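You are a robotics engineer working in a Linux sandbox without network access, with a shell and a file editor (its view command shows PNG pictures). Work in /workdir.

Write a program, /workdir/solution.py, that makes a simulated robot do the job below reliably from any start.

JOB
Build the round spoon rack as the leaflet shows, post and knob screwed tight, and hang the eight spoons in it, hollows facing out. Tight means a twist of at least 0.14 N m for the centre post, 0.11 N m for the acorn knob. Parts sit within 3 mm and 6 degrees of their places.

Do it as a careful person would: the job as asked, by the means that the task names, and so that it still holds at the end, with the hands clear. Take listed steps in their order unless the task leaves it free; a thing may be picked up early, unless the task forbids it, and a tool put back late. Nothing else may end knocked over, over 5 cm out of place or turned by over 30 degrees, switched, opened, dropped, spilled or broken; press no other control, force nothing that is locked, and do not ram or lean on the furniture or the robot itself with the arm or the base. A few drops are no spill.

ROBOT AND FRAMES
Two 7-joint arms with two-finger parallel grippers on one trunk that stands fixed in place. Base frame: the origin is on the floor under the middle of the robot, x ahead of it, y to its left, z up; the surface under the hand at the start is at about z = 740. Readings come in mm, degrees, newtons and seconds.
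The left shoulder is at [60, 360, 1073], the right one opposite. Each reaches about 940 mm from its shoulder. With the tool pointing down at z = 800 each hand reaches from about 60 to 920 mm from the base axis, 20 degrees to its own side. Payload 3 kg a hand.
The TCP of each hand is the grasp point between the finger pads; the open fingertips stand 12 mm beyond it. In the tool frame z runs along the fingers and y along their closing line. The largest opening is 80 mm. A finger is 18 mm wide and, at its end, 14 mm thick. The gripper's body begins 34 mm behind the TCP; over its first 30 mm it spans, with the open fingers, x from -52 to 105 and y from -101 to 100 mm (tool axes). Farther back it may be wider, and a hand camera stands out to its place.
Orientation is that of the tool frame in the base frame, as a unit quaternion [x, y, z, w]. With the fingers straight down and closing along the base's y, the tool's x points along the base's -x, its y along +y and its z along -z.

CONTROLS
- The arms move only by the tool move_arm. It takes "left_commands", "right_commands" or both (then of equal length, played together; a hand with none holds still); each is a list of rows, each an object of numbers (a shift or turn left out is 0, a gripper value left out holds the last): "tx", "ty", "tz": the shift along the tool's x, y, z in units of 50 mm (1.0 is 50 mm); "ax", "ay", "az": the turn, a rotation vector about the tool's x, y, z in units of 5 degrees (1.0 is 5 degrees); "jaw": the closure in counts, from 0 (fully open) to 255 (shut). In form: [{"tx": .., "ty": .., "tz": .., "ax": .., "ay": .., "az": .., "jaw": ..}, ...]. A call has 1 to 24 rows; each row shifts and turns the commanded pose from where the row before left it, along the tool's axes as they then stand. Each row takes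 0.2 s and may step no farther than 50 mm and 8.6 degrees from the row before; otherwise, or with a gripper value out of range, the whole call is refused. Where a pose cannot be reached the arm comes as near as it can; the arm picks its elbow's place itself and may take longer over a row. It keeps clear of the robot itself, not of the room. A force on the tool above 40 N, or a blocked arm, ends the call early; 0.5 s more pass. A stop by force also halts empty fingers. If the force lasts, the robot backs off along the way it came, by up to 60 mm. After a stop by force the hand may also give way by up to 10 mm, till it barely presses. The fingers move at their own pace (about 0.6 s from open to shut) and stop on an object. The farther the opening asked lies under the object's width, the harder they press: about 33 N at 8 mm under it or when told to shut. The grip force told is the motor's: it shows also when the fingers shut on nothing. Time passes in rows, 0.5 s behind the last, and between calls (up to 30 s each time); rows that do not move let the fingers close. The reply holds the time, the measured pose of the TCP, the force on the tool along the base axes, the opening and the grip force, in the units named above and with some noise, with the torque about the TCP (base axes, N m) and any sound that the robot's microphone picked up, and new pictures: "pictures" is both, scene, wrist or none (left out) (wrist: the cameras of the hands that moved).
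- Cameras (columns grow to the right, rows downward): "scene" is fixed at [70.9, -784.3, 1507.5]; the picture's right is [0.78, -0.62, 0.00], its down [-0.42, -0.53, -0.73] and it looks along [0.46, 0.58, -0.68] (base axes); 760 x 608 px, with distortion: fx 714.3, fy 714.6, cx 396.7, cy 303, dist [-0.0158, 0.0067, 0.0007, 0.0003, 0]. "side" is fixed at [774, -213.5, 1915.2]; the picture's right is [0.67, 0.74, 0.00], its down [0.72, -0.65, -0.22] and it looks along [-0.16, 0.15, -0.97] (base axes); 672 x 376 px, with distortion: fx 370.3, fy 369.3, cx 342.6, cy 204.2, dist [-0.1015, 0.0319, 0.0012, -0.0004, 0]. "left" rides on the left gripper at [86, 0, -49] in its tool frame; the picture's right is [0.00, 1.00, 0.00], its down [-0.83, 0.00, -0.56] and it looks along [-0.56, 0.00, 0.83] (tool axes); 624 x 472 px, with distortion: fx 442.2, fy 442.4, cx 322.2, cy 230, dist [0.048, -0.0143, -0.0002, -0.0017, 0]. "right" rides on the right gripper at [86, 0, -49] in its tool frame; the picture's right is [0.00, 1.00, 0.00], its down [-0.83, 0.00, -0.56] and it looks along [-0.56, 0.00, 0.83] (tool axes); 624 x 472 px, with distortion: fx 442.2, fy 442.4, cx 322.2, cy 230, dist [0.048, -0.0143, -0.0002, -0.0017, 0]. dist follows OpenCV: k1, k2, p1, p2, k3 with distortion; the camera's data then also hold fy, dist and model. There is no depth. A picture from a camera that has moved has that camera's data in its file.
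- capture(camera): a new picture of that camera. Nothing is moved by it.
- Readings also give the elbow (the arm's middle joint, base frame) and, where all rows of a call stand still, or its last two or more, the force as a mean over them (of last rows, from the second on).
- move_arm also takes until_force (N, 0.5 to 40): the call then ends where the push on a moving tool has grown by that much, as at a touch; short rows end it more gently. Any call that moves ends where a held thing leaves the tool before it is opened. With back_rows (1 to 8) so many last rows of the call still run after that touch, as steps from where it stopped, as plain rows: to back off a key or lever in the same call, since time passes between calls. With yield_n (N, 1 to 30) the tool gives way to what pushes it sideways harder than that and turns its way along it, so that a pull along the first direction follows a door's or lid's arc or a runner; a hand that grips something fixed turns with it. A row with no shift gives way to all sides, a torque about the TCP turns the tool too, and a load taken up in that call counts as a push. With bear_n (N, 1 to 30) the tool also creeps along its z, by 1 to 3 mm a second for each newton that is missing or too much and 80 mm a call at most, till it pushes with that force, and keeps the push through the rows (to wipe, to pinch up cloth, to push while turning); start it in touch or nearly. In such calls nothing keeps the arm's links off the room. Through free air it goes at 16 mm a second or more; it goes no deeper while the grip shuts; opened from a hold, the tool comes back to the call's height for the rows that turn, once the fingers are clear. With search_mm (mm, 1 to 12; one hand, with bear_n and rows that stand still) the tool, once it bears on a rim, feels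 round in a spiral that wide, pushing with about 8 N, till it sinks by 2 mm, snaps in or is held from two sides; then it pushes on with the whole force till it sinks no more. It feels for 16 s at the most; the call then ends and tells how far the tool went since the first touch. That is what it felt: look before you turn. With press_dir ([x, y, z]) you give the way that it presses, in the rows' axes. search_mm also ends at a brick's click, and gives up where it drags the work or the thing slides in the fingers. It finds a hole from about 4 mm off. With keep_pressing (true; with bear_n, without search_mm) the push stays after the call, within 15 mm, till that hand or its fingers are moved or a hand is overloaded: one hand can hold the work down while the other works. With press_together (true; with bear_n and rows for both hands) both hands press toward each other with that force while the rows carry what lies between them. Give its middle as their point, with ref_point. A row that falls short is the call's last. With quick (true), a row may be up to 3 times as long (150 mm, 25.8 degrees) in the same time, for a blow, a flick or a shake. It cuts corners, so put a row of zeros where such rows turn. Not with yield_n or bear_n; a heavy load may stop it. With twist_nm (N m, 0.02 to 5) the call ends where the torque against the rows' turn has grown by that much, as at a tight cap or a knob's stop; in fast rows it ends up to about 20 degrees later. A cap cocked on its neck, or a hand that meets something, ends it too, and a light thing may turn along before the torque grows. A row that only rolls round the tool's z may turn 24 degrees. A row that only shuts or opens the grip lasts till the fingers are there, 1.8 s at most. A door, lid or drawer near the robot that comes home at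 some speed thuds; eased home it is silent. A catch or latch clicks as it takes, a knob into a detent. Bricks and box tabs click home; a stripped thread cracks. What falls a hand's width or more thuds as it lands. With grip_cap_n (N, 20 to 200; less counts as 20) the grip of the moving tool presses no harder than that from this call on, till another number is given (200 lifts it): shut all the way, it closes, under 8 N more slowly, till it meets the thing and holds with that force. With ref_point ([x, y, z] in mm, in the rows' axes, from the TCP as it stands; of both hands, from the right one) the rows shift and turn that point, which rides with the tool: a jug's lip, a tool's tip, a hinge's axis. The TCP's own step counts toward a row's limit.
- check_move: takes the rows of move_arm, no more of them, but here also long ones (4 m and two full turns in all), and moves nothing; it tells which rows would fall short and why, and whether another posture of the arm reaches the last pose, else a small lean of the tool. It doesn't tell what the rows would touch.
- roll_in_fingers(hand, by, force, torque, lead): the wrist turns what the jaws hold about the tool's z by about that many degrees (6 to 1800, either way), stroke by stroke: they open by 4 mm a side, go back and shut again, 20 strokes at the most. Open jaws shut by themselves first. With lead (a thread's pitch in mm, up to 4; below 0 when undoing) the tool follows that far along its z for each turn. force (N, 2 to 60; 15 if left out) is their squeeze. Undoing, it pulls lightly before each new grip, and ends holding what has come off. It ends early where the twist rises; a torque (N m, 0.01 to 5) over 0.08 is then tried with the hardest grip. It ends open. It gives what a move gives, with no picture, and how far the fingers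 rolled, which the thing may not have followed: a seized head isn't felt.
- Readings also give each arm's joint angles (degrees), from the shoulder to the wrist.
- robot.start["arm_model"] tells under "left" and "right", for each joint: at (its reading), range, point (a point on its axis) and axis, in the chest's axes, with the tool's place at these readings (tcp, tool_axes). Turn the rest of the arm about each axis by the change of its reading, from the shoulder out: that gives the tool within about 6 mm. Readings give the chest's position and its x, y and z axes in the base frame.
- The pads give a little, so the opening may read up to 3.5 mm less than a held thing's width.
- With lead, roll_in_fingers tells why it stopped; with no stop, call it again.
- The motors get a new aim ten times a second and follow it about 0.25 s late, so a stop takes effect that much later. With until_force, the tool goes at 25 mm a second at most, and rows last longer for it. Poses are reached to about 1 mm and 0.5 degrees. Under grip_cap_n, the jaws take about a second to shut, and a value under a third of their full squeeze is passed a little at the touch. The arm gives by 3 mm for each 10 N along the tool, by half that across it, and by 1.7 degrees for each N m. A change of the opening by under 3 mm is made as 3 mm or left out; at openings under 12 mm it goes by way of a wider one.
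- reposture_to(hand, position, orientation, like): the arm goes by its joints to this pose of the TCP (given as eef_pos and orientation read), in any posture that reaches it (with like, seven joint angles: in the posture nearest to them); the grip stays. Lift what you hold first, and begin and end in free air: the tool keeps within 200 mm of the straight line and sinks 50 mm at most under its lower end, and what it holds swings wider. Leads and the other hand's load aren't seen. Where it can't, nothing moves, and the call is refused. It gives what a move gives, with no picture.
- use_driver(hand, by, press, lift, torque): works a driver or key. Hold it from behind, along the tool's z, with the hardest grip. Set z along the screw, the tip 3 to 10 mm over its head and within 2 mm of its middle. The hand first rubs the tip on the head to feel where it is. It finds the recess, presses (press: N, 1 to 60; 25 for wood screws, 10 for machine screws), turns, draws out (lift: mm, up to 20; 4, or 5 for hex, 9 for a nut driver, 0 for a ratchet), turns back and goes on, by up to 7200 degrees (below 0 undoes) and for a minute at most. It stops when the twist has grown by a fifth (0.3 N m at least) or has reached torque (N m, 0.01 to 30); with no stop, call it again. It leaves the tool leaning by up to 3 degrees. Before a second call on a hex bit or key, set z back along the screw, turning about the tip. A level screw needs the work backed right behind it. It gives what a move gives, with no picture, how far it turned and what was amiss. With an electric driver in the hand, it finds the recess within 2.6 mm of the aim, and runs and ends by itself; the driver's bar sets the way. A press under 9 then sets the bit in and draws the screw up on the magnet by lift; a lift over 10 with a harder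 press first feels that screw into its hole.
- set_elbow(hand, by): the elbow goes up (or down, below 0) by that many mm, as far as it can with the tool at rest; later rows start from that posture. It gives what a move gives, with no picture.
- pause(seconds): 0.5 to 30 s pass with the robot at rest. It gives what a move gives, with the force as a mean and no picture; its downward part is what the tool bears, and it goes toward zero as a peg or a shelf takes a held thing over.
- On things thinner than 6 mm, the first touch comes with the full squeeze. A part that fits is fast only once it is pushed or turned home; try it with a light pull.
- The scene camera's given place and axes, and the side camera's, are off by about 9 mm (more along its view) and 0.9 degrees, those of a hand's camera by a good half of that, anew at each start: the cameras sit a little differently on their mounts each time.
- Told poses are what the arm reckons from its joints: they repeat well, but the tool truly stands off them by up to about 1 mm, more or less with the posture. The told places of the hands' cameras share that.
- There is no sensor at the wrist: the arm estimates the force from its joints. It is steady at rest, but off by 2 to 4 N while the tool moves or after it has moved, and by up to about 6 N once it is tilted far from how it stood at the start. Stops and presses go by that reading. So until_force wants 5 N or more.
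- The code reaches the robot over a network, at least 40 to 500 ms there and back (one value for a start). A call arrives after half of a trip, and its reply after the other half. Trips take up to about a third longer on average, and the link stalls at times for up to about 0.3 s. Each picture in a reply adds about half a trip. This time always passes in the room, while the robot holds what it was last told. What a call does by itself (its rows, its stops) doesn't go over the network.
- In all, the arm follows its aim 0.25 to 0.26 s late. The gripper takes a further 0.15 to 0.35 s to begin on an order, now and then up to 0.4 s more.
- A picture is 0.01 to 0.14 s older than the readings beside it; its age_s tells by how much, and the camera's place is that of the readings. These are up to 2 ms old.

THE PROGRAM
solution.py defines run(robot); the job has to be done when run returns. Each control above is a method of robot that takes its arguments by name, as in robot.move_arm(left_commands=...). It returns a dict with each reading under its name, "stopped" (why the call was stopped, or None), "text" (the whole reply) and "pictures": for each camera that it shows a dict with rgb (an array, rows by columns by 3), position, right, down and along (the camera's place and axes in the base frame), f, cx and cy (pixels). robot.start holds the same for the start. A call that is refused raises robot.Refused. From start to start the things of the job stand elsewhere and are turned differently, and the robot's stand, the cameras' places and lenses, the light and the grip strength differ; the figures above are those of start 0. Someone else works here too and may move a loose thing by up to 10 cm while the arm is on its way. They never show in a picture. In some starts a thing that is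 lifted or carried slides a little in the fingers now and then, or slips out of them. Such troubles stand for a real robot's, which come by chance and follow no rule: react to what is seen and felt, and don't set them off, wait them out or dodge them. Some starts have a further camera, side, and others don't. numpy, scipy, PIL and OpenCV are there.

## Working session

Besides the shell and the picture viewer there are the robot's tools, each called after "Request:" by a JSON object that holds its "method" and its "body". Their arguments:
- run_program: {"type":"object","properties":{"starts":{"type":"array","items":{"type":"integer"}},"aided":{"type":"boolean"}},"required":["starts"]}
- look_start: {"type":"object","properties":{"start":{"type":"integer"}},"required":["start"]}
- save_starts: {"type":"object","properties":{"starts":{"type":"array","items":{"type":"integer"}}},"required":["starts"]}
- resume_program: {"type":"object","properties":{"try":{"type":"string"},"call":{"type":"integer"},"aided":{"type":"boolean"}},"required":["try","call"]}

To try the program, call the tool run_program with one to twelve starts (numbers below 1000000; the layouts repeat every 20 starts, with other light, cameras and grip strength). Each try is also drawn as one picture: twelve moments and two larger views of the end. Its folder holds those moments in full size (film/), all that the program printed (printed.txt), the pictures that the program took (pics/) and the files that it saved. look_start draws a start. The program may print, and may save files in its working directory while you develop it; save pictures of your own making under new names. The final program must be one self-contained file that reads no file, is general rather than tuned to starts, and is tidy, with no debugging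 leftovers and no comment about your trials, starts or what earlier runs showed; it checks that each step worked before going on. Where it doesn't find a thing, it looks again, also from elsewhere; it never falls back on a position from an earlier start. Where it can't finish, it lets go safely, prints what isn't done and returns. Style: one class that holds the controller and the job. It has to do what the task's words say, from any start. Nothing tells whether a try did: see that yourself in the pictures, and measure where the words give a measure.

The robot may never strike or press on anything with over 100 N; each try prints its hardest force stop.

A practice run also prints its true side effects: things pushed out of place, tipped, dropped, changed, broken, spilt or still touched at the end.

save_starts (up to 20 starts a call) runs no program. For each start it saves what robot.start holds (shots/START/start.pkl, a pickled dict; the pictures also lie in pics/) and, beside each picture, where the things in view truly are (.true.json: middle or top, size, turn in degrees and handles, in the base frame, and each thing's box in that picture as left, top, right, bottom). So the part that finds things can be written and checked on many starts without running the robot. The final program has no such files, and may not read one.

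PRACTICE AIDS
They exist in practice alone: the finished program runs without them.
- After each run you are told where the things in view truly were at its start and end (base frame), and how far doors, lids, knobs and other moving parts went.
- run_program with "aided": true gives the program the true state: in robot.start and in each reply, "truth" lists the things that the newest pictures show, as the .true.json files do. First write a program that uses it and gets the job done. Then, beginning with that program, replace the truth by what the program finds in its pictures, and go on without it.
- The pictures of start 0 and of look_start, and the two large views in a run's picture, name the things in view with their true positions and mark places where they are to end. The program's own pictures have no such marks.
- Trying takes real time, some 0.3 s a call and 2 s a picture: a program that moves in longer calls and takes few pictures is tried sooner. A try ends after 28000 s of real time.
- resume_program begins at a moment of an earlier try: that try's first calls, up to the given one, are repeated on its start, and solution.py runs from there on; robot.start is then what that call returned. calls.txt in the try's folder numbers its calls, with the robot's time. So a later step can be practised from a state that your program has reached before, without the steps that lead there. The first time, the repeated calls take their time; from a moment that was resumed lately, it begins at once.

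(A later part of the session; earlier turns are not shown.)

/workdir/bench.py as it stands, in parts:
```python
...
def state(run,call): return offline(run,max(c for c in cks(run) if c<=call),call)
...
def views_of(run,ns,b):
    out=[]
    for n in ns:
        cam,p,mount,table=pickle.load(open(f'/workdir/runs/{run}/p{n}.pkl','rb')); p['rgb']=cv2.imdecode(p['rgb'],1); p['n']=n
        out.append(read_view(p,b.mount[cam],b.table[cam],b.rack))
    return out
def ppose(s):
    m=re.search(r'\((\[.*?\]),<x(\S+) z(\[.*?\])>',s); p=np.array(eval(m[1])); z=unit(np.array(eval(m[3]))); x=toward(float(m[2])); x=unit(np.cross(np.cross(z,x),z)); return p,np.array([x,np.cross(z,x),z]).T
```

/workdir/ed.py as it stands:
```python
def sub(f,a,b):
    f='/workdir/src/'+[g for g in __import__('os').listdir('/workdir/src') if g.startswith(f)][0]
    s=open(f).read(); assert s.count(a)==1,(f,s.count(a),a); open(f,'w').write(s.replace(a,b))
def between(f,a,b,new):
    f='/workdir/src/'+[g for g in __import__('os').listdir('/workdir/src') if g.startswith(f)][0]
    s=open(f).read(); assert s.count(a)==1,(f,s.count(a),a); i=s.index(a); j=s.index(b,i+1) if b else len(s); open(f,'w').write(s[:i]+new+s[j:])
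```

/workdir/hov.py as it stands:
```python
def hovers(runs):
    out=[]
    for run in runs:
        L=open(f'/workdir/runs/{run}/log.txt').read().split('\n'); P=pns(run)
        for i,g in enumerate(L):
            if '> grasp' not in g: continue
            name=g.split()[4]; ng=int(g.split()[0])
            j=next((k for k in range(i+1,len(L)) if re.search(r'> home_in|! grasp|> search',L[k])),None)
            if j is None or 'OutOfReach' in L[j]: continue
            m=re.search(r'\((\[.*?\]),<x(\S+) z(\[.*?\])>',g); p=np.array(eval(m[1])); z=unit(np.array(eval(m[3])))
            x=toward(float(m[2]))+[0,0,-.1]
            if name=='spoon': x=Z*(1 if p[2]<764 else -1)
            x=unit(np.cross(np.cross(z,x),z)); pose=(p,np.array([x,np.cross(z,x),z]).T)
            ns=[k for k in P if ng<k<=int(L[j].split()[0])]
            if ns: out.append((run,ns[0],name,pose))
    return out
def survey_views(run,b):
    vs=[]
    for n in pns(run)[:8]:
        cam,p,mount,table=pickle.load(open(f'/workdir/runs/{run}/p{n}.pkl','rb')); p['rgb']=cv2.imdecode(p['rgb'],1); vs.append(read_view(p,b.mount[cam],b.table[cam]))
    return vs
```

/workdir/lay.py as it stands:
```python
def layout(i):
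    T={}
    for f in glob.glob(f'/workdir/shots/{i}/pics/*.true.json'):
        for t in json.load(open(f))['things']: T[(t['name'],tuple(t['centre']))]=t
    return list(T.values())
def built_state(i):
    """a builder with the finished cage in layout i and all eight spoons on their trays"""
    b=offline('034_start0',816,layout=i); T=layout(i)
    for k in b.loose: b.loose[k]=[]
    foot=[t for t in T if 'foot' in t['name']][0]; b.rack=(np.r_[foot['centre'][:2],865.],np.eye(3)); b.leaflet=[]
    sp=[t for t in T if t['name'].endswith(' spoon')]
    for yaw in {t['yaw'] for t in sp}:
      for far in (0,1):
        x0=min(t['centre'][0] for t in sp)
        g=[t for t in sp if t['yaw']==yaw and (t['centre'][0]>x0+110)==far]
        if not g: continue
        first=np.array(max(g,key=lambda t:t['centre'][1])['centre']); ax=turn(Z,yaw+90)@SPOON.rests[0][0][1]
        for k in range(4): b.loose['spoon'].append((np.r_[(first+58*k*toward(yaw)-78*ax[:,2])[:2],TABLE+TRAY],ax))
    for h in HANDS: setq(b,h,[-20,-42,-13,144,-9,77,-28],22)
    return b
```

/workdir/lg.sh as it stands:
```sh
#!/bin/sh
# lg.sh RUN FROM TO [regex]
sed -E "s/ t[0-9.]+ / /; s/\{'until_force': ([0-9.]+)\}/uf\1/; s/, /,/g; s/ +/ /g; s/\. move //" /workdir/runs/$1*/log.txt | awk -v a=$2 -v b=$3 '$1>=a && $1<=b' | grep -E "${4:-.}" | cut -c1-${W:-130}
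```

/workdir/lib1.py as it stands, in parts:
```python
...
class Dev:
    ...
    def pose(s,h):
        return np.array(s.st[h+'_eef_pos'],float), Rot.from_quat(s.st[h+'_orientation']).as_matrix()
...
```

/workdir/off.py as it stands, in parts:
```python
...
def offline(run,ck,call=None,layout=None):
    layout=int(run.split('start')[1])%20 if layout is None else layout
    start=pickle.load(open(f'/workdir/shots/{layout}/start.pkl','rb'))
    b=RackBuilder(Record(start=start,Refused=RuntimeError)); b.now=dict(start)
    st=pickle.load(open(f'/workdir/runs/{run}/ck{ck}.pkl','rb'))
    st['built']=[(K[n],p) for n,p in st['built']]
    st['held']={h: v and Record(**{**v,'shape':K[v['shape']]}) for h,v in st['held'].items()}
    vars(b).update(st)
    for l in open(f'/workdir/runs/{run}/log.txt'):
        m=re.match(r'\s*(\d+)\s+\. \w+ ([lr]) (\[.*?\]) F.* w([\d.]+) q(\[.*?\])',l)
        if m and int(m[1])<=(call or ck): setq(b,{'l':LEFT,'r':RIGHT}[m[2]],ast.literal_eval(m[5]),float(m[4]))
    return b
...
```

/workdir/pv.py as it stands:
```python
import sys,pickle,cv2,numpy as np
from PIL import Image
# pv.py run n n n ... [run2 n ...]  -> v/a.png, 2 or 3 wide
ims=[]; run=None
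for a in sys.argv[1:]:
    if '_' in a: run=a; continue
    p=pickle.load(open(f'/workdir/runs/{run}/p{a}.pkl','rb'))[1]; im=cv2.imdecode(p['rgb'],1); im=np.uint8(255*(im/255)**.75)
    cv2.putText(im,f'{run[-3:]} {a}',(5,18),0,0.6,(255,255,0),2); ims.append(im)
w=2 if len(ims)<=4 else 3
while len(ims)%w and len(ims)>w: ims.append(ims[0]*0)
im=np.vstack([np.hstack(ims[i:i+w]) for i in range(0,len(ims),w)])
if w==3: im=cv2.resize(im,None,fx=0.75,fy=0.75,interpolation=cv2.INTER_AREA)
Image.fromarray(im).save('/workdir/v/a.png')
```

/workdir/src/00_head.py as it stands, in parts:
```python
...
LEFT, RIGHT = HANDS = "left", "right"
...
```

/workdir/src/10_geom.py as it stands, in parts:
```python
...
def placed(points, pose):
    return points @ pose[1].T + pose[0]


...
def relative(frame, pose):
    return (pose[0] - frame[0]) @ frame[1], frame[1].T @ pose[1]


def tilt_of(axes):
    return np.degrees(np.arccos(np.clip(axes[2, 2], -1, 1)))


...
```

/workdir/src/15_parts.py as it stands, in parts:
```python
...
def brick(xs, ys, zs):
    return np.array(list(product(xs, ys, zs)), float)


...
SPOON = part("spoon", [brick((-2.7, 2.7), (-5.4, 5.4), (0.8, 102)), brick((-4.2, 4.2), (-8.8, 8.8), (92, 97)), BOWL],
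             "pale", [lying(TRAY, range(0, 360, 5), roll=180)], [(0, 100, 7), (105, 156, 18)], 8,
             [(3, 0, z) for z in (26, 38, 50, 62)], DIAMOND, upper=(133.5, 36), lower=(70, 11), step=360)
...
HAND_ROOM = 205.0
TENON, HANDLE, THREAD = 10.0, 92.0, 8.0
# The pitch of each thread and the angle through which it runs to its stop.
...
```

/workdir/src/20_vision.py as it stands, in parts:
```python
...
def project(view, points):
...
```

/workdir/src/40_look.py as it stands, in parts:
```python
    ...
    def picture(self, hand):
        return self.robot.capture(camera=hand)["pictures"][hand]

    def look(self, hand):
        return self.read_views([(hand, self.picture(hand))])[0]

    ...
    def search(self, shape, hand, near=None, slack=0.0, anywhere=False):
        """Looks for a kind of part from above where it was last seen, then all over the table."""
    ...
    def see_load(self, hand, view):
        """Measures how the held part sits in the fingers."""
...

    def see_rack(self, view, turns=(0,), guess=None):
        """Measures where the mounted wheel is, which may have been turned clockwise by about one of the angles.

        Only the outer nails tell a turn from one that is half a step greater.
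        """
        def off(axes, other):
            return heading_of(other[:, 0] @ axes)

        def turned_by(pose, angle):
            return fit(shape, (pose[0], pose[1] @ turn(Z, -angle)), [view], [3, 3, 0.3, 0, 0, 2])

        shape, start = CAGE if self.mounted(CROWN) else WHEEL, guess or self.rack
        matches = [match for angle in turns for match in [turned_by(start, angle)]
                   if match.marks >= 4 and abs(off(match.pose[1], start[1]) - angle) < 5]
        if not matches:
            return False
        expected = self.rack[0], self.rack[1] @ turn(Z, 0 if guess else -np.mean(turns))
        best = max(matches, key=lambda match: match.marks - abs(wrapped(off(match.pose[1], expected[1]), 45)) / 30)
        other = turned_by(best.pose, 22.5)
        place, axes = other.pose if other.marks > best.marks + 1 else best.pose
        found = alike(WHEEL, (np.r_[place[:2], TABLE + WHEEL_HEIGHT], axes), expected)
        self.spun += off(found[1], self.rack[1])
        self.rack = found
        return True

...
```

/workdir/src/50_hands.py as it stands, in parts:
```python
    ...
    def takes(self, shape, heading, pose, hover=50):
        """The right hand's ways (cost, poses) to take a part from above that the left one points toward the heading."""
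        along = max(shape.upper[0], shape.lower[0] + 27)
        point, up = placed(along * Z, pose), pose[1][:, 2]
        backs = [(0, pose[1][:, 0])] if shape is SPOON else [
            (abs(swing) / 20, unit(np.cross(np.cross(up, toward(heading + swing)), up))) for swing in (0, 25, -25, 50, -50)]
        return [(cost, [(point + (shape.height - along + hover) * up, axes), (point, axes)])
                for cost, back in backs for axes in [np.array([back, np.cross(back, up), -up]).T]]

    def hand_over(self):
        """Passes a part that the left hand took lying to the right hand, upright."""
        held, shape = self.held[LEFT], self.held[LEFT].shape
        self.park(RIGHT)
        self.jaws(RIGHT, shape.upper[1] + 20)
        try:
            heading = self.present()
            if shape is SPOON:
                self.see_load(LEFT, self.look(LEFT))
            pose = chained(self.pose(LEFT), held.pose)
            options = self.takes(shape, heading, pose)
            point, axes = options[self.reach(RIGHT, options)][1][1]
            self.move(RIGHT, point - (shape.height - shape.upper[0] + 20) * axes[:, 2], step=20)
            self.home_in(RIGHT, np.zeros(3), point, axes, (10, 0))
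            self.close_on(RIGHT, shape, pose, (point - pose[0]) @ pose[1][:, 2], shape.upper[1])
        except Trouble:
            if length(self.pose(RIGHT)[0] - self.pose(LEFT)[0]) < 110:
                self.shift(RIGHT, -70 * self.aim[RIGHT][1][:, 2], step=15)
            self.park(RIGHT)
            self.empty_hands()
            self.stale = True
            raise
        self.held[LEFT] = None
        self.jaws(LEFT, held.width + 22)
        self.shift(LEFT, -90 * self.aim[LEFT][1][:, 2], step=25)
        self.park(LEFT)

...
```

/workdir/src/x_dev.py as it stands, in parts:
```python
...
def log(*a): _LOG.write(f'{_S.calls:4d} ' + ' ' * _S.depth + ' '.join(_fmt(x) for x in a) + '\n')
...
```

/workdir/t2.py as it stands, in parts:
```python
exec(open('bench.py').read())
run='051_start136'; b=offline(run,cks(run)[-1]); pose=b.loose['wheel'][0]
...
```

```bash
cd /workdir && grep -E '^ +(6[89]|7[0-9]|8[0-9]|9[0-9]|10[0-9]|11[0-9]) ' runs/052_start146/log.txt | grep -E '> grasp|close_on|w(12.5|0.0|49.6) ' | sed -E 's/ +/ /g' | cut -c1-170;  W=150 ./lg.sh 052_start151 46 90 '> grasp|close_on|search|l \[.*75[0-9]\.[0-9]\] '; W=190 ./lg.sh 052_start150 140 176 | grep -vE 'home_in|let_go|> look|check_rack|repo|wall|! (make|mount|upend|fetch|pick)|attempt|back_off'
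```

```text
 69 . move l [390.0, 24.1, 759.3] F[-0.6, 0.9, 3.8] Tz0.14 w49.6 q[39, 26, 5, 140, -8, 14, 21] t138.0 
 70 . move l [389.6, 24.5, 819.6] F[0.6, 0.4, -0.4] Tz-0.03 w49.6 q[37, 16, 8, 143, -5, 22, 19] t139.4 
 70 > grasp left knob ([386.8, 25.9, 756.0],<x150.0 z[49.1, -28.4, -8.0]>)
 77 > close_on left knob ([393.5, 32.0, 756.0],<x126.0 z[33.4, -45.9, -8.0]>) 3 28 1.50
 78 . move l [395.4, 29.3, 757.8] F[-0.2, 0.5, 1.5] Tz0.15 w12.5 q[41, 26, 3, 140, -5, 13, 39] t149.9 
 79 ! close_on Trouble the left hand missed the knob
 80 > grasp left knob ([393.5, 32.0, 756.0],<x126.0 z[33.4, -45.9, -8.0]>)
 87 > close_on left knob ([411.1, 33.0, 756.0],<x98.9 z[8.8, -56.1, -8.0]>) 3 28 1.50
 88 . move l [411.8, 30.3, 758.5] F[1.1, 0.9, 1.1] Tz0.31 w0.0 q[41, 27, 2, 138, -2, 15, 8] t164.9 
 89 ! close_on Trouble the left hand missed the knob
 90 > grasp left knob ([411.1, 33.0, 756.0],<x98.9 z[8.8, -56.1, -8.0]>)
 96 > grasp left knob ([437.8, 32.8, 756.0],<x102.2 z[12.0, -55.5, -8.0]>)
 103 > close_on left knob ([437.6, 33.9, 756.0],<x102.5 z[12.3, -55.4, -8.0]>) 3 28 1.50
 114 > close_on right knob ([537.8, -2.9, 912.9],<x-104.8 z[-0.2, -0.2, 57.3]>) 30.00 28
 47 > grasp left knob ([454.9,54.6,756.0],<x-50.3 z[-36.3,43.6,-8.0]>)
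 55 l [451.0,58.2,757.8] F[-0.2,-0.8,-0.1] Tz0.13 w46.0 q[-11,40,42,131,-58,30,-154] uf10 
 55 > close_on left knob ([452.7,55.9,756.0],<x-51.2 z[-35.5,44.2,-8.0]>) 3 28 1.50
 56 l [451.0,58.3,757.8] F[-0.2,-0.8,-0.1] Tz0.14 w0.0 q[-11,40,42,131,-58,30,-154] 
 57 l [451.0,58.2,757.8] F[-0.2,-0.8,-0.1] Tz0.14 w42.0 q[-11,40,42,131,-58,30,-154] 
 57 ! close_on Trouble the left hand missed the knob
 58 > grasp left knob ([452.7,55.9,756.0],<x-51.2 z[-35.5,44.2,-8.0]>)
 62 > search knob left [440.9,70.6,753.4]
 64 > grasp left knob ([521.5,45.5,756.0],<x-33.4 z[-47.4,31.2,-8.0]>)
 71 l [518.1,47.6,758.3] F[-0.7,1.9,0.5] Tz0.1 w46.0 q[0,40,32,121,-43,30,-150] uf10 
 71 > close_on left knob ([520.9,45.7,756.0],<x-32.9 z[-47.7,30.8,-8.0]>) 3 28 1.50
 72 l [518.1,47.6,758.3] F[-0.7,2.0,0.5] Tz0.1 w25.2 q[0,40,32,121,-43,30,-150] 
 82 > close_on right knob ([587.3,-2.8,912.0],<x-80.1 z[0.0,0.0,57.3]>) 30.00 28
 141 > take_stock (view125,view127,view129,view131,view135,view137,view139,view141)
 141 > upend post
 141 > fetch post
 141 > pick post
 141 > grasp left post ([457.9,-84.4,754.0],<x93.1 z[-3.1,57.2,0.0]>)
 143 l [330.2,559.9,1150.5] F[-1.5,1.3,0.1] Tz0.06 w46.1 q[-20,-42,-12,144,-8,77,-28] 
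 148 l [458.8,-102.1,807.0] F[-0.4,2.6,-0.3] Tz0.03 w46.1 q[7,67,63,90,-65,89,-181] 
 149 l [458.2,-80.4,770.6] F[-0.2,0.0,-1.3] Tz0.12 w46.1 q[5,68,60,94,-67,85,-180] uf14 
 150 l [457.4,-79.6,762.2] F[-0.6,0.9,1.8] Tz0.01 w46.1 q[5,69,60,94,-68,84,-180] uf14 
 151 l [457.8,-79.9,756.6] F[-1.3,-0.2,0.4] Tz0.14 w46.1 q[5,70,60,93,-69,85,-180] uf10 
 151 > close_on left post ([458.1,-85.9,754.0],<x93.0 z[-3.0,57.2,0.0]>) 6 28 1.50
 152 l [457.9,-79.9,756.8] F[-1.1,-0.4,0.7] Tz0.12 w25.7 q[5,70,60,93,-69,85,-180] 
 153 l [458.3,-91.4,783.7] F[1.5,1.0,0.1] Tz-0.04 w25.7 q[6,68,61,92,-67,87,-181] 
 154 l [458.8,-105.9,816.3] F[-1.0,1.7,-1.6] Tz-0.01 w25.7 q[8,66,63,89,-64,90,-182] 
 154 < pick = True
 154 > hand_over
 155 r [329.7,-560.0,1150.1] F[-2.7,1.8,-0.3] Tz0.03 w48.2 q[-20,-42,-13,144,-9,78,-28] 
 155 > present
 158 < present = -105
 161 r [538.2,97.9,1045.5] F[-0.8,1.0,1.1] Tz0.1 w48.2 q[37,21,8,94,-4,65,-29] 
 162 r [538.3,97.5,1006.4] F[-1.1,0.0,1.0] Tz0.09 w48.2 q[37,23,8,97,-4,60,-29] uf14 
 163 r [539.3,97.9,997.2] F[-0.6,0.4,1.0] Tz0.08 w48.2 q[37,24,8,97,-4,59,-29] uf14 
 163 > close_on right post ([539.1,97.5,953.9],<x-105.2 z[-0.2,0.1,57.3]>) 43.00 28
 164 r [539.3,97.8,997.2] F[-0.6,0.3,1.1] Tz0.08 w25.2 q[37,24,8,97,-4,59,-29] 
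 165 l [540.1,100.0,959.8] F[-3.5,6.7,-2.0] Tz0.91 w47.8 q[0,40,4,116,89,114,-153] 
 166 l [561.0,179.8,923.5] F[-0.3,6.3,0.4] Tz0.73 w47.8 q[-5,47,1,108,82,120,-154] 
 167 > set_down right
 167 > put_down right [440.0,-100.0,740.0] ((1.50,740.00,<x45.0 z[0.0,0.0,57.3]>),(1.00,740.00,<x90.0 z[-0.0,0.0,57.3]>),(0.50,740.00,<x135.0 z[-0.0,0.0,57.3]>),(0.00,740.00,<x-180.0 z[-0.0,
 169 r [380.7,-43.9,805.6] F[-1.9,0.9,-0.6] Tz-0.05 w25.2 q[38,16,6,146,-5,18,48] 
 169 > lower right [380.3,-44.0,783.3] 6
 170 r [380.7,-44.1,781.7] F[-2.0,0.9,-0.4] Tz0.01 w25.2 q[39,20,5,145,-6,15,49] uf6 STOP stopped in row 6 (right hand): the force on the tool passed its limit at 40 N (the readings are from
 171 r [380.7,-44.1,781.7] F[-1.9,0.8,-0.3] Tz0.01 w25.2 q[39,20,5,145,-6,15,49] 
 171 < lower = -1.59
 172 r [380.7,-44.1,781.7] F[-1.4,0.5,-0.8] Tz-0.03 w45.1 q[39,20,5,145,-6,15,49] 
 173 r [380.5,-44.3,864.4] F[-1.9,0.0,-1.6] Tz-0.07 w45.1 q[37,6,8,147,-2,27,46] 
 173 > bring_near post ()
 173 < bring_near = False
 173 > bring_near knob ()
 173 < bring_near = False
 173 > bring_near spoon (([563.8,179.9,757.5],<x148.8 z[57.3,-2.3,0.0]>),([561.6,121.9,757.5],<x148.9 z[57.3,-2.3,0.0]>))
 173 > grasp left spoon ([563.8,179.9,757.5],<x148.8 z[57.3,-2.3,0.0]>) (70,11) 0
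 176 l [329.8,560.2,1150.0] F[-0.4,1.7,-0.5] Tz0.05 w21.6 q[-20,-42,-13,144,-9,77,-28] 
```

```bash
cd /workdir && W=170 ./lg.sh 052_start153 642 678 | grep -vE 'home_in|let_go|> look|check_rack|repo|wall|! (make|mount|upend|fetch|pick)|attempt|back_off' | head -50;  grep -E '^ *[0-9]+ +! ' runs/052_start153/log.txt | grep -v 'OutOfReach the' | awk '!s[$1]++' | sed -E 's/ +/ /g' | cut -c1-110 | head -12
```

```text
 644 l [330.0,560.5,1149.9] F[0.8,-0.7,-1.6] Tz0.01 w22.0 q[-20,-42,-13,144,-9,78,-28] 
 648 l [635.7,228.3,815.2] F[1.6,-2.0,-0.9] Tz-0.02 w22.0 q[5,30,8,118,-7,32,18] 
 649 l [635.8,228.3,773.6] F[2.0,-1.4,-0.5] Tz0.1 w22.0 q[6,36,6,117,-8,28,19] uf14 
 650 l [635.6,228.6,766.2] F[0.9,-1.3,1.4] Tz0.08 w22.0 q[6,37,6,116,-8,27,19] uf14 
 651 l [634.8,227.7,760.6] F[0.8,-0.7,0.6] Tz0.23 w22.0 q[6,38,6,116,-8,27,19] uf10 
 651 > close_on left spoon ([565.6,227.6,757.5],<x151.5 z[57.3,0.4,0.0]>) 70 11 1.50
 652 l [634.9,227.7,760.2] F[0.8,-0.6,1.4] Tz0.06 w10.1 q[6,38,6,116,-8,27,19] 
 653 l [634.8,227.4,789.6] F[1.1,-1.3,-2.0] Tz-0.15 w10.1 q[6,34,7,117,-8,30,19] 
 654 l [634.7,228.0,824.9] F[0.8,0.0,-2.2] Tz-0.03 w10.1 q[5,29,8,118,-7,33,18] 
 654 < pick = True
 654 > hand_over
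 655 r [330.2,-560.1,1149.8] F[0.1,1.1,0.9] Tz-0.11 w56.5 q[-20,-42,-13,144,-9,77,-28] 
 655 > present
 657 < present = -130
 658 > see_load left view658
 658 < see_load = {pose=([531.5,198.3,847.7],<x49.6 z[-0.4,-2.1,57.3]>) marks=1 outline=0.92 worth=1.00}
 662 r [530.3,191.8,1023.4] F[1.1,-0.2,1.2] Tz0.09 w56.5 q[19,41,44,77,-28,71,-166] 
 663 r [530.1,193.3,991.2] F[1.2,0.4,1.1] Tz0.05 w56.5 q[19,43,43,79,-29,68,-165] uf14 
 664 r [530.7,193.5,981.4] F[1.2,1.1,0.4] Tz-0.01 w56.5 q[19,44,42,80,-30,66,-165] uf14 
 664 > close_on right spoon ([531.5,198.3,847.7],<x49.6 z[-0.4,-2.1,57.3]>) 133.50 36
 665 r [530.7,193.2,981.6] F[-0.7,-1.2,0.5] Tz-0.14 w0.0 q[19,44,43,80,-29,66,-165] 
 666 r [530.5,193.2,981.6] F[0.1,-0.3,0.2] Tz-0.14 w49.7 q[19,44,43,80,-29,66,-165] 
 666 ! close_on Trouble the right hand missed the spoon
 667 r [530.5,191.1,1051.3] F[0.2,0.2,0.9] Tz-0.17 w49.7 q[19,40,44,74,-27,74,-167] 
 670 > set_down left
 670 > put_down left [480.0,60.0,740.0] ((1.50,751.00,<x31.1 z[-28.6,-49.6,0.0]>),(1.00,751.00,<x61.1 z[0.0,-57.3,0.0]>),(0.50,751.00,<x91.1 z[28.6,-49.6,0.0]>),(0.00,751
 673 l [694.9,525.2,782.4] F[1.6,-2.3,-0.1] Tz0.13 w10.1 q[-11,42,-4,102,7,34,-50] 
 673 > lower left [694.5,524.6,760.7] 6
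 674 l [695.0,525.2,757.3] F[3.7,-1.1,2.1] Tz0.07 w10.1 q[-11,45,-4,101,7,32,-50] uf6 
 675 l [694.9,525.1,757.3] F[3.9,-1.1,2.3] Tz0.06 w10.1 q[-11,45,-4,101,7,32,-50] 
 675 < lower = -3.37
 676 l [694.8,525.2,757.2] F[3.7,-0.7,1.1] Tz0.04 w30.2 q[-11,45,-4,101,7,32,-50] 
 677 l [693.8,525.1,817.3] F[1.4,-2.4,-0.1] Tz-0.14 w30.2 q[-11,38,-4,104,6,37,-50] 
 677 ! hand_over Trouble the right hand missed the spoon
 677 ! hang_spoon Trouble the right hand missed the spoon
 677 > review
 677 > count_spoons
 677 > find_rack
 666 ! close_on Trouble the right hand missed the spoon
 677 ! hand_over Trouble the right hand missed the spoon
 816 ! come_over Trouble the spoon slipped out of the right hand
1059 ! fit_in Trouble the spoon does not go into its place
1449 ! close_on Trouble the right hand missed the spoon
1607 ! hang_spoon Trouble the spoon does not go down into its slot
1618 ! hang_spoon Trouble the spoon slipped out of the right hand
1673 ! fetch OutOfReach no hand can get at the spoon
1701 ! fetch OutOfReach no hand can get at the spoon
1729 ! fetch OutOfReach no hand can get at the spoon
1757 ! fetch OutOfReach no hand can get at the spoon
1785 ! fetch OutOfReach no hand can get at the spoon
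```

```bash
cd /workdir && W=170 ./lg.sh 052_start153 1432 1450 'see_load|close_on|present|> grasp' ; grep -h -A1 '> see_load left' runs/052_start1*/log.txt | grep '< see' | sed -E 's/.* z(\[[^]]*\]).*marks=([0-9]) outline=([0-9.]+).*/\1 \2 \3/' | tr -d ',[]' | awk '{printf "%s,%s,%s,%s  ",$1,$2,$4,$5} END {print ""}'; python3 pv.py 052_start153 658 1442 2>&1 | tail -1; ls runs/052_start153/p14[3-4]*
```

```text
1432 > grasp left spoon ([668.3,-59.5,743.5],<x-66.3 z[23.0,-52.5,0.0]>) (128,36) 0
1433 > grasp right spoon ([668.3,-59.5,743.5],<x-66.3 z[23.0,-52.5,0.0]>) (128,36) 0
1434 > grasp left spoon ([668.3,-59.5,743.5],<x-66.3 z[23.0,-52.5,0.0]>) (70,11) 22
1435 > grasp right spoon ([668.3,-59.5,743.5],<x-66.3 z[23.0,-52.5,0.0]>) (70,11) 22
1436 > grasp left spoon ([668.3,-59.5,743.5],<x-66.3 z[23.0,-52.5,0.0]>) (15,11) 22
1437 > grasp right spoon ([668.3,-59.5,743.5],<x-66.3 z[23.0,-52.5,0.0]>) (15,11) 22
1438 > grasp left spoon ([668.3,-59.5,743.5],<x-66.3 z[23.0,-52.5,0.0]>) (128,36) 22
1439 > grasp right spoon ([668.3,-59.5,743.5],<x-66.3 z[23.0,-52.5,0.0]>) (128,36) 22
1447 > close_on right spoon ([626.4,-89.2,743.5],<x-43.4 z[41.7,-39.3,0.0]>) 128 36 14
1449 ! close_on Trouble the right hand missed the spoon
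-0.8,0.2,2,0.94  0.7,1.9,2,0.90  0.7,1.9,2,0.86  0.8,1.7,2,0.85  0.5,1.6,2,0.88  -0.6,0.1,2,0.95  0.6,1.7,2,0.86  0.5,1.5,2,0.87  1.3,1.0,2,0.90  1.0,0.5,0,0.90  1.2,1.2,2,0.91  1.1,0.9,2,0.86  0.2,-0.7,2,0.91  1.3,1.0,2,0.90  0.6,0.2,2,0.88  1.0,0.7,2,0.87  1.2,1.5,2,0.83  1.2,1.4,2,0.88  1.2,1.4,2,0.87  1.1,1.4,2,0.85  1.4,1.5,2,0.87  1.1,1.4,2,0.88  1.1,1.7,2,0.89  -0.7,-0.5,2,0.90  -0.1,0.9,2,0.82  0.4,1.4,1,0.81  0.1,0.9,2,0.79  0.1,1.3,2,0.85  0.2,0.8,2,0.80  -0.1,0.8,2,0.81  -0.4,0.5,2,0.71  -0.1,0.7,2,0.78  1.1,0.8,2,0.83  1.0,0.9,2,0.88  0.9,1.0,2,0.86  1.4,0.7,2,0.88  1.4,1.2,2,0.85  -0.9,-1.4,1,0.93  0.7,0.6,2,0.87  0.7,0.4,2,0.85  0.9,0.6,1,0.86  0.8,0.5,1,0.86  1.0,0.7,2,0.87  0.8,0.6,2,0.85  0.8,1.0,2,0.86  0.7,0.9,2,0.84  -1.1,-2.0,1,0.89  0.6,0.6,2,0.86  0.8,1.0,2,0.94  0.8,0.6,2,0.95  0.9,0.7,2,0.93  1.2,0.9,1,0.94  1.0,0.8,1,0.94  0.8,0.5,2,0.94  0.9,0.8,2,0.94  0.2,-0.1,2,0.95  -0.4,-2.1,1,0.92  -0.4,-1.8,1,0.93  -0.6,-2.2,1,0.93  -0.5,-2.0,1,0.90  2.4,1.0,1,0.90  0.4,-0.9,2,0.93  0.1,-1.8,1,0.95  0.2,-1.7,1,0.92  0.6,-1.1,2,0.92  0.6,-1.0,2,0.95  0.3,-1.1,2,0.93  1.1,-0.2,0,0.81  0.7,0.9,2,0.93  0.5,1.2,2,0.88  0.7,1.4,2,0.87  -0.1,0.5,2,0.92  0.7,1.4,2,0.87  0.2,0.8,2,0.93  0.1,1.1,2,0.94  0.4,0.7,2,0.95  0.6,2.1,1,0.88  0.6,1.6,1,0.89  0.7,2.0,1,0.89  0.8,1.9,1,0.88  0.7,1.7,1,0.89  0.7,1.8,1,0.89  -1.8,-1.8,1,0.89  0.1,1.3,0,0.87  1.0,1.9,1,0.90  0.7,-0.7,2,0.88  0.9,-0.6,2,0.96  1.1,-0.2,2,0.95  1.9,0.9,1,0.88  1.8,0.9,1,0.86  1.9,0.9,1,0.87  0.6,-0.8,2,0.94  0.8,-0.2,2,0.97  3.3,3.1,1,0.78  3.1,3.2,1,0.74  0.5,1.8,2,0.78  3.1,3.1,1,0.79  1.8,2.3,2,0.94  3.2,3.4,1,0.79  8.2,9.8,3,0.92  1.4,1.4,2,0.93  1.4,1.5,2,0.88  
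FileNotFoundError: [Errno 2] No such file or directory: '/workdir/runs/052_start153/p1442.pkl'
runs/052_start153/p1443.pkl
```

```bash
cd /workdir && W=200 ./lg.sh 052_start153 655 662 'repo|r \[' ; W=150 ./lg.sh 052_start153 677 830 'see_load|close_on|present|> grasp|!' | head -30; python3 pv.py 052_start153 647 658
```

```text
 655 r [330.2,-560.1,1149.8] F[0.1,1.1,0.9] Tz-0.11 w56.5 q[-20,-42,-13,144,-9,77,-28] 
 656 . repo l [522.6,206.2,904.9] F[2.9,0.1,-3.5] Tz-0.16 w10.1 q[-9,33,12,108,36,94,-103] 
 657 . repo l [533.7,200.3,915.3] F[1.1,-1.9,-4.2] Tz0.03 w10.1 q[-14,44,13,100,48,109,-147] 
 659 . repo r [484.5,-468.0,1171.4] F[0.8,-0.2,0.8] Tz0.01 w56.5 q[-9,-21,1,126,-14,77,-62] 
 660 . repo r [598.2,-271.2,1142.9] F[1.0,0.1,1.2] Tz-0.09 w56.5 q[5,-1,10,110,-18,76,-97] 
 661 . repo r [530.3,190.3,1053.9] F[0.3,-0.8,1.0] Tz-0.08 w56.5 q[19,40,44,74,-27,74,-167] 
 662 r [530.3,191.8,1023.4] F[1.1,-0.2,1.2] Tz0.09 w56.5 q[19,41,44,77,-28,71,-166] 
 677 ! hand_over Trouble the right hand missed the spoon
 677 ! fetch Trouble the right hand missed the spoon
 677 ! hang_spoon Trouble the right hand missed the spoon
 710 > grasp left spoon ([386.3,262.3,757.5],<x153.6 z[57.2,2.5,0.0]>)
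 720 > close_on left spoon ([384.5,261.6,757.5],<x153.3 z[57.3,2.2,0.0]>) 70 11 1.50
 724 > present
 726 < present = -130
 727 > see_load left view727
 727 < see_load = {pose=([531.3,197.6,891.2],<x49.7 z[-0.4,-1.8,57.3]>) marks=1 outline=0.93 worth=1.03}
 733 > close_on right spoon ([531.3,197.6,891.2],<x49.7 z[-0.4,-1.8,57.3]>) 133.50 36
 741 > see_load right view741
 741 < see_load = {pose=([670.2,-36.0,892.1],<x-23.9 z[1.7,-0.5,57.3]>) marks=4 outline=0.91 worth=1.29}
 749 > grasp left spoon ([568.2,282.6,757.5],<x151.6 z[57.3,0.5,0.0]>)
 759 > close_on left spoon ([566.4,285.3,757.5],<x151.4 z[57.3,0.3,0.0]>) 70 11 1.50
 763 > present
 765 < present = -130
 766 > see_load left view766
 766 < see_load = {pose=([531.3,198.3,847.4],<x49.3 z[-0.6,-2.2,57.3]>) marks=1 outline=0.93 worth=1.01}
 772 > close_on right spoon ([531.3,198.3,847.4],<x49.3 z[-0.6,-2.2,57.3]>) 133.50 36
 780 > see_load right view780
 780 < see_load = {pose=([622.8,-78.3,891.1],<x-62.4 z[0.7,-2.9,57.2]>) marks=4 outline=0.91 worth=1.29}
 788 > grasp left spoon ([383.8,320.4,757.5],<x153.5 z[57.3,2.4,0.0]>)
 798 > close_on left spoon ([383.5,319.8,757.5],<x153.3 z[57.3,2.2,0.0]>) 70 11 1.50
 802 > present
 804 < present = -130
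 805 > see_load left view805
 805 < see_load = {pose=([531.6,197.7,846.8],<x49.8 z[-0.5,-2.0,57.3]>) marks=1 outline=0.90 worth=0.98}
 811 > close_on right spoon ([531.6,197.7,846.8],<x49.8 z[-0.5,-2.0,57.3]>) 133.50 36
 816 ! come_over Trouble the spoon slipped out of the right hand
 816 ! hang_spoon Trouble the spoon slipped out of the right hand
```

View /workdir/v/a.png

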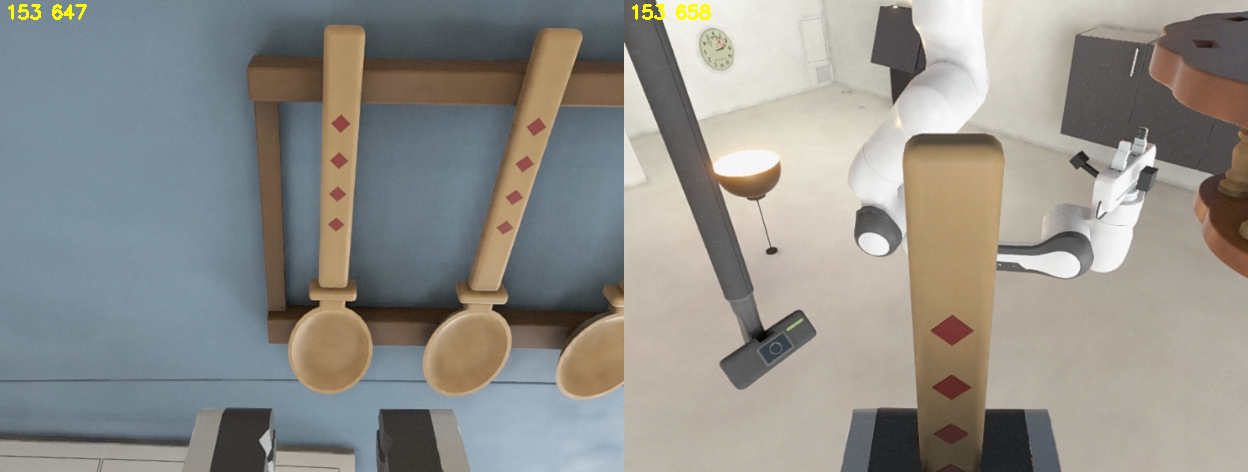

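```bash
cd /workdir && cat > t.py <<'E'
exec(open('bench.py').read())
for f in sorted(glob.glob('runs/052_start*/log.txt')+glob.glob('runs/048_start*/log.txt')):
    out=[]; pos={}; left=None
    for l in open(f):
        m=re.match(r'\s*(\d+)\s+\. \w+ ([lr]) (\[.*?\]) F.* w([\d.]+)',l)
        if m: pos[m[2]]=np.array(eval(m[3])); w=float(m[4])
        if '> see_load' in l: h=l.split()[3][0]
        if '< see_load' in l:
            p=ppose(l.replace('pose=',''));  r=(pos[h]-p[0])@p[1]; mk=re.search(r'marks=(\d)',l)[1]
            if h=='l': left=(r,mk)
            elif left: out.append(f'{left[0][0]:.1f}/{left[0][2]:.0f}/{left[1]}>{r[0]:.1f}/{w:.0f}'); left=None
    print(f[5:8],f[14:17],'  '.join(out[:9]))
E
python3 t.py
```

```text
048 120 
048 121 2.4/70/2>-0.4/34  2.9/69/2>-1.0/34  1.6/70/2>-1.2/34  2.1/69/2>-0.7/34  2.2/71/2>-1.2/34  2.9/69/2>-1.2/34  6.9/70/2>0.2/34  7.6/70/2>-0.6/34
048 122 2.0/70/2>-0.8/34  1.1/70/2>-0.8/35  1.9/70/2>-0.7/35  2.7/71/2>-1.7/35  2.5/70/2>0.1/34  2.3/70/2>1.6/35  2.3/70/2>-1.2/34  1.7/71/2>-0.9/35
048 123 3.5/70/2>-2.0/35  3.7/68/2>-2.8/34  3.0/69/2>-2.8/34  2.7/69/2>-2.3/34  2.4/68/2>-2.3/34  3.2/68/2>-2.3/34  2.8/69/2>-2.8/34  8.0/69/2>-1.6/34
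048 124 2.7/69/2>-2.0/34  2.4/69/2>-1.2/35  1.9/69/2>-0.9/34  0.4/70/1>1.5/34  7.8/70/2>-1.3/34  3.5/74/2>-1.3/35  3.2/69/2>-2.5/34  8.8/69/2>-3.4/34
048 125 1.3/70/2>1.8/34  1.5/71/2>1.3/34  1.2/70/2>0.4/34  0.7/70/2>0.5/34  0.6/71/2>1.4/34  6.6/70/2>1.1/34  6.8/70/2>1.4/34  9.3/69/2>-3.2/34
048 126 -0.1/71/1>2.3/34  1.2/70/1>0.6/34  1.6/70/0>0.4/34  0.4/70/1>1.2/34  1.0/71/0>0.4/34  0.0/70/1>2.7/34  4.6/68/1>-4.6/34  1.1/71/0>-0.3/34
048 127 1.2/70/2>1.4/35  2.0/70/2>1.2/35  1.5/71/2>0.4/35  0.6/71/2>0.3/35  2.6/71/2>-1.0/35  1.0/70/2>1.4/35  1.8/71/2>-1.2/35  6.6/71/2>0.2/35
048 128 2.1/71/2>-0.6/34  2.4/70/2>-0.4/34  1.3/70/2>-1.2/34  2.0/70/2>-1.1/34  2.3/70/2>-0.2/34  1.9/70/2>-0.7/34  1.2/81/2>2.8/36  7.6/70/2>-0.4/34
048 129 
048 130 3.5/69/2>-1.8/34  3.8/68/2>-1.9/34  3.8/70/2>-3.0/34  3.2/69/2>-2.4/34  3.8/68/2>-3.2/34  3.4/69/2>-1.9/34  8.1/69/2>-1.4/34  8.8/70/2>-1.5/34
048 138 3.1/80/2>0.7/36  3.8/69/2>-2.4/34  3.4/68/2>-2.7/34  3.0/81/2>-0.3/35  3.7/68/2>-3.2/34  3.0/81/2>2.1/36  8.4/82/2>0.3/36  8.7/70/2>-2.4/34
052 146 3.1/70/2>-2.0/35  0.3/70/2>2.1/34  0.6/71/2>1.9/34  0.5/70/2>1.3/34  0.7/70/2>1.6/34  3.0/69/2>-1.6/35  0.4/71/2>1.6/34  0.7/71/2>1.3/34
052 147 2.0/70/2>1.3/34  2.3/70/0>2.4/34  1.3/70/2>0.8/34  1.6/70/2>0.5/34  3.8/70/2>-1.9/35  1.5/70/2>2.4/34  2.0/71/2>-0.1/34  6.9/70/2>0.2/34
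052 148 0.2/71/2>2.2/34  0.1/70/2>3.3/34  0.2/70/2>0.4/34  1.1/71/2>0.9/34  0.5/71/2>1.9/34  0.2/71/2>2.2/34  0.2/70/2>0.8/34  6.4/72/2>0.7/34
052 149 1.8/71/2>0.7/34  1.6/71/1>-0.2/34  1.2/70/2>0.0/34  1.3/70/2>0.2/34  1.3/71/2>-0.1/34  1.6/69/2>0.2/34  1.4/71/2>-1.4/34  1.3/70/2>0.1/34
052 150 1.5/70/2>0.2/34  0.7/71/2>1.7/34  1.6/70/2>0.6/34  1.2/71/2>-0.1/34  0.8/70/2>1.0/34  4.1/69/1>-3.7/34  7.1/71/2>-0.9/34  7.2/71/2>-1.3/34
052 151 0.8/70/1>0.9/34  -0.1/71/1>2.4/34  1.5/71/2>1.2/34  1.3/70/2>0.6/34  0.8/71/2>0.4/34  0.7/71/2>2.4/33  4.3/68/1>-4.1/34  5.9/71/2>1.2/34
052 152 2.7/70/2>-0.3/34  2.6/71/2>-1.1/34  1.5/70/2>-0.6/34  1.3/69/1>0.3/34  1.4/70/1>-0.4/34  1.7/70/2>-0.5/34  1.7/70/2>-0.4/34  7.5/71/2>-1.0/34
052 153 5.6/69/1>-5.1/35  5.6/67/1>-7.5/32  2.4/70/1>-0.3/35  5.1/68/2>-4.0/35  5.7/68/1>-5.7/35  5.0/68/1>-5.6/35  10.4/69/2>-3.4/35  9.2/69/2>-2.8/35  9.5/69/2>-4.9/35
052 154 2.9/69/2>-0.1/34  1.7/70/2>0.7/34  1.2/70/2>-0.3/34  2.0/69/2>-2.2/35  1.2/70/2>1.1/34  2.5/68/2>-0.3/34  2.9/69/2>-1.2/35  8.7/70/2>-1.5/34
052 155 0.7/70/1>2.1/35  0.3/70/1>1.7/35  0.5/69/1>1.4/35  -0.2/70/1>1.3/35  0.5/70/1>1.9/35  -0.5/70/1>1.4/35  -7.3/68/0>-0.6/35  0.1/70/1>3.3/35
052 156 3.1/69/2>-1.8/35  3.1/69/2>-1.7/34  2.8/70/2>-1.8/35  0.9/70/1>1.2/35  1.3/70/1>1.0/35  0.9/71/1>1.6/35  2.8/69/2>-3.4/34  8.1/70/2>-1.9/35
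052 157 -1.7/70/1>4.5/34  -1.2/70/1>4.7/34  -1.4/70/1>4.1/34  -1.6/71/1>4.8/34  8.6/71/3>0.6/34  7.0/71/2>0.6/34  0.8/70/2>0.6/34
```

```bash
cd /workdir && python3 - <<'E'
exec(open('ed.py').read())
sub('50','''        point, up = placed(along * Z, pose), pose[1][:, 2]
        backs''','''        point, up = placed(along * Z + RIM * X * (shape is SPOON), pose), pose[1][:, 2]
        backs''')
sub('50','''                self.see_load(LEFT, self.look(LEFT))
''','''                self.see_slide()
''')
sub('40','''    def see_rack(self''','''    def see_slide(self):
        """Measures how far the left hand's spoon has slid. Only its handle shows, which tells no small tilt."""
        held = self.held[LEFT]
        self.see_load(LEFT, self.look(LEFT))
        shift, swing = relative(held.taken, held.pose)
        if tilt_of(swing) < 7:
            held.pose = placed(shift * Z, held.taken), held.taken[1]

    def see_rack(self''')
sub('15','TENON, HANDLE, THREAD = 10.0, 92.0, 8.0','TENON, HANDLE, THREAD, RIM = 10.0, 92.0, 8.0, 2.5')
E
W=150 ./lg.sh 052_start153 1618 1673 '[<>!]' | grep -vE 'home_in|let_go|> look|check_rack|! (make|mount|upend|fetch|pick)|attempt|back_off' | awk '{k=$2$3$4; if(c[k]++<2) print}' | head -40; W=150 ./lg.sh 052_start153 1449 1600 '> (carry_rack|set_rack|draw_out|close_on|put_rack)'
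```

```text
1618 ! hang_spoon Trouble the spoon slipped out of the right hand
1619 > review
1619 > count_spoons
1619 > find_rack
1621 < find_rack = view1621
1623 > hang_spoon
1623 > fetch spoon
1623 > pick spoon
1623 > search spoon right anywhere=True
1649 > take_stock (view1627,view1629,view1631,view1633,view1635,view1639,view1641,view1643..)
1649 > grasp left spoon ([752.9,-121.3,743.5],<x93.1 z[-3.1,57.2,0.0]>)
1649 ! grasp OutOfReach the spoon cannot be gripped there
1649 < pick = False
1649 > draw_out spoon
1649 > bring_near spoon (([752.9,-121.3,743.5],<x93.1 z[-3.1,57.2,0.0]>))
1649 > grasp left spoon ([752.9,-121.3,743.5],<x93.1 z[-3.1,57.2,0.0]>) (70,11) 0
1649 ! grasp OutOfReach the spoon cannot be gripped there
1649 > grasp right spoon ([752.9,-121.3,743.5],<x93.1 z[-3.1,57.2,0.0]>) (70,11) 0
1649 > grasp right spoon ([752.9,-121.3,743.5],<x93.1 z[-3.1,57.2,0.0]>) (15,11) 0
1649 < bring_near = False
1649 > set_rack_aside [748.7,-43.4,743.5]
1649 > carry_rack ((2.17,[536.0,128.0,740.0]),(2.25,[472.0,80.0,740.0]),(2.36,[456.0,64.0,740.0]),(2.41,[536.0,144.0,740.0]),(2.44,[440.0,0.0,740.0]),
1652 > grip_screw knob
1659 > find_rack
1661 < find_rack = view1661
1661 > bring_near spoon (([752.9,-121.3,743.5],<x93.1 z[-3.1,57.2,0.0]>)) limit=1
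1661 < bring_near = False
1661 > put_rack_back
1661 > carry_rack ((0,[585.9,8.0,865.0]))
1664 > grip_screw knob
1673 > pick spoon
1673 < pick = False
1673 ! hang_spoon OutOfReach no hand can get at the spoon
1673 > review
1673 > count_spoons
1484 > draw_out spoon
1493 > close_on right spoon ([640.9,-76.2,743.5],<x-50.8 z[36.2,-44.4,0.0]>) 70 11 1.50
1515 > close_on left spoon ([348.5,221.1,747.1],<x170.6 z[50.0,-27.8,-2.2]>) 70 11 1.50
1527 > close_on right spoon ([535.9,189.7,846.5],<x-80.9 z[1.1,-0.2,57.3]>) 133.50 36
```

```bash
cd /workdir && cat > t.py <<'E'
exec(open('bench.py').read())
from PIL import Image
run='052_start153'; b=state(run,1649); print(b.leaflet)
ims=[]
for v in views_of(run,[1631,1639,1649,1661],b):
    im=v.picture['rgb'].copy(); L=b.leaflet[0]
    c=placed(brick((-8,),(-235,235),(-160,160)),(L.centre,L.axes))[[0,1,3,2]]
    for i in range(4):
        P=np.int32(project(v,np.linspace(c[i],c[i-1],60)))
        for p in P: cv2.circle(im,tuple(p.tolist()),1,(255,0,0),-1)
    ims.append(im)
Image.fromarray(np.vstack([np.hstack(ims[:2]),np.hstack(ims[2:])])).save('v/a.png')
E
python3 t.py
```

```text
[namespace(centre=array([862.25,  29.34, 869.9 ]), half=array([  8., 235., 160.]), axes=array([[ 0.86,  0.12,  0.5 ],
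       [-0.11,  0.99, -0.06],
       [-0.5 ,  0.  ,  0.87]]), rounding=0.0)]
```

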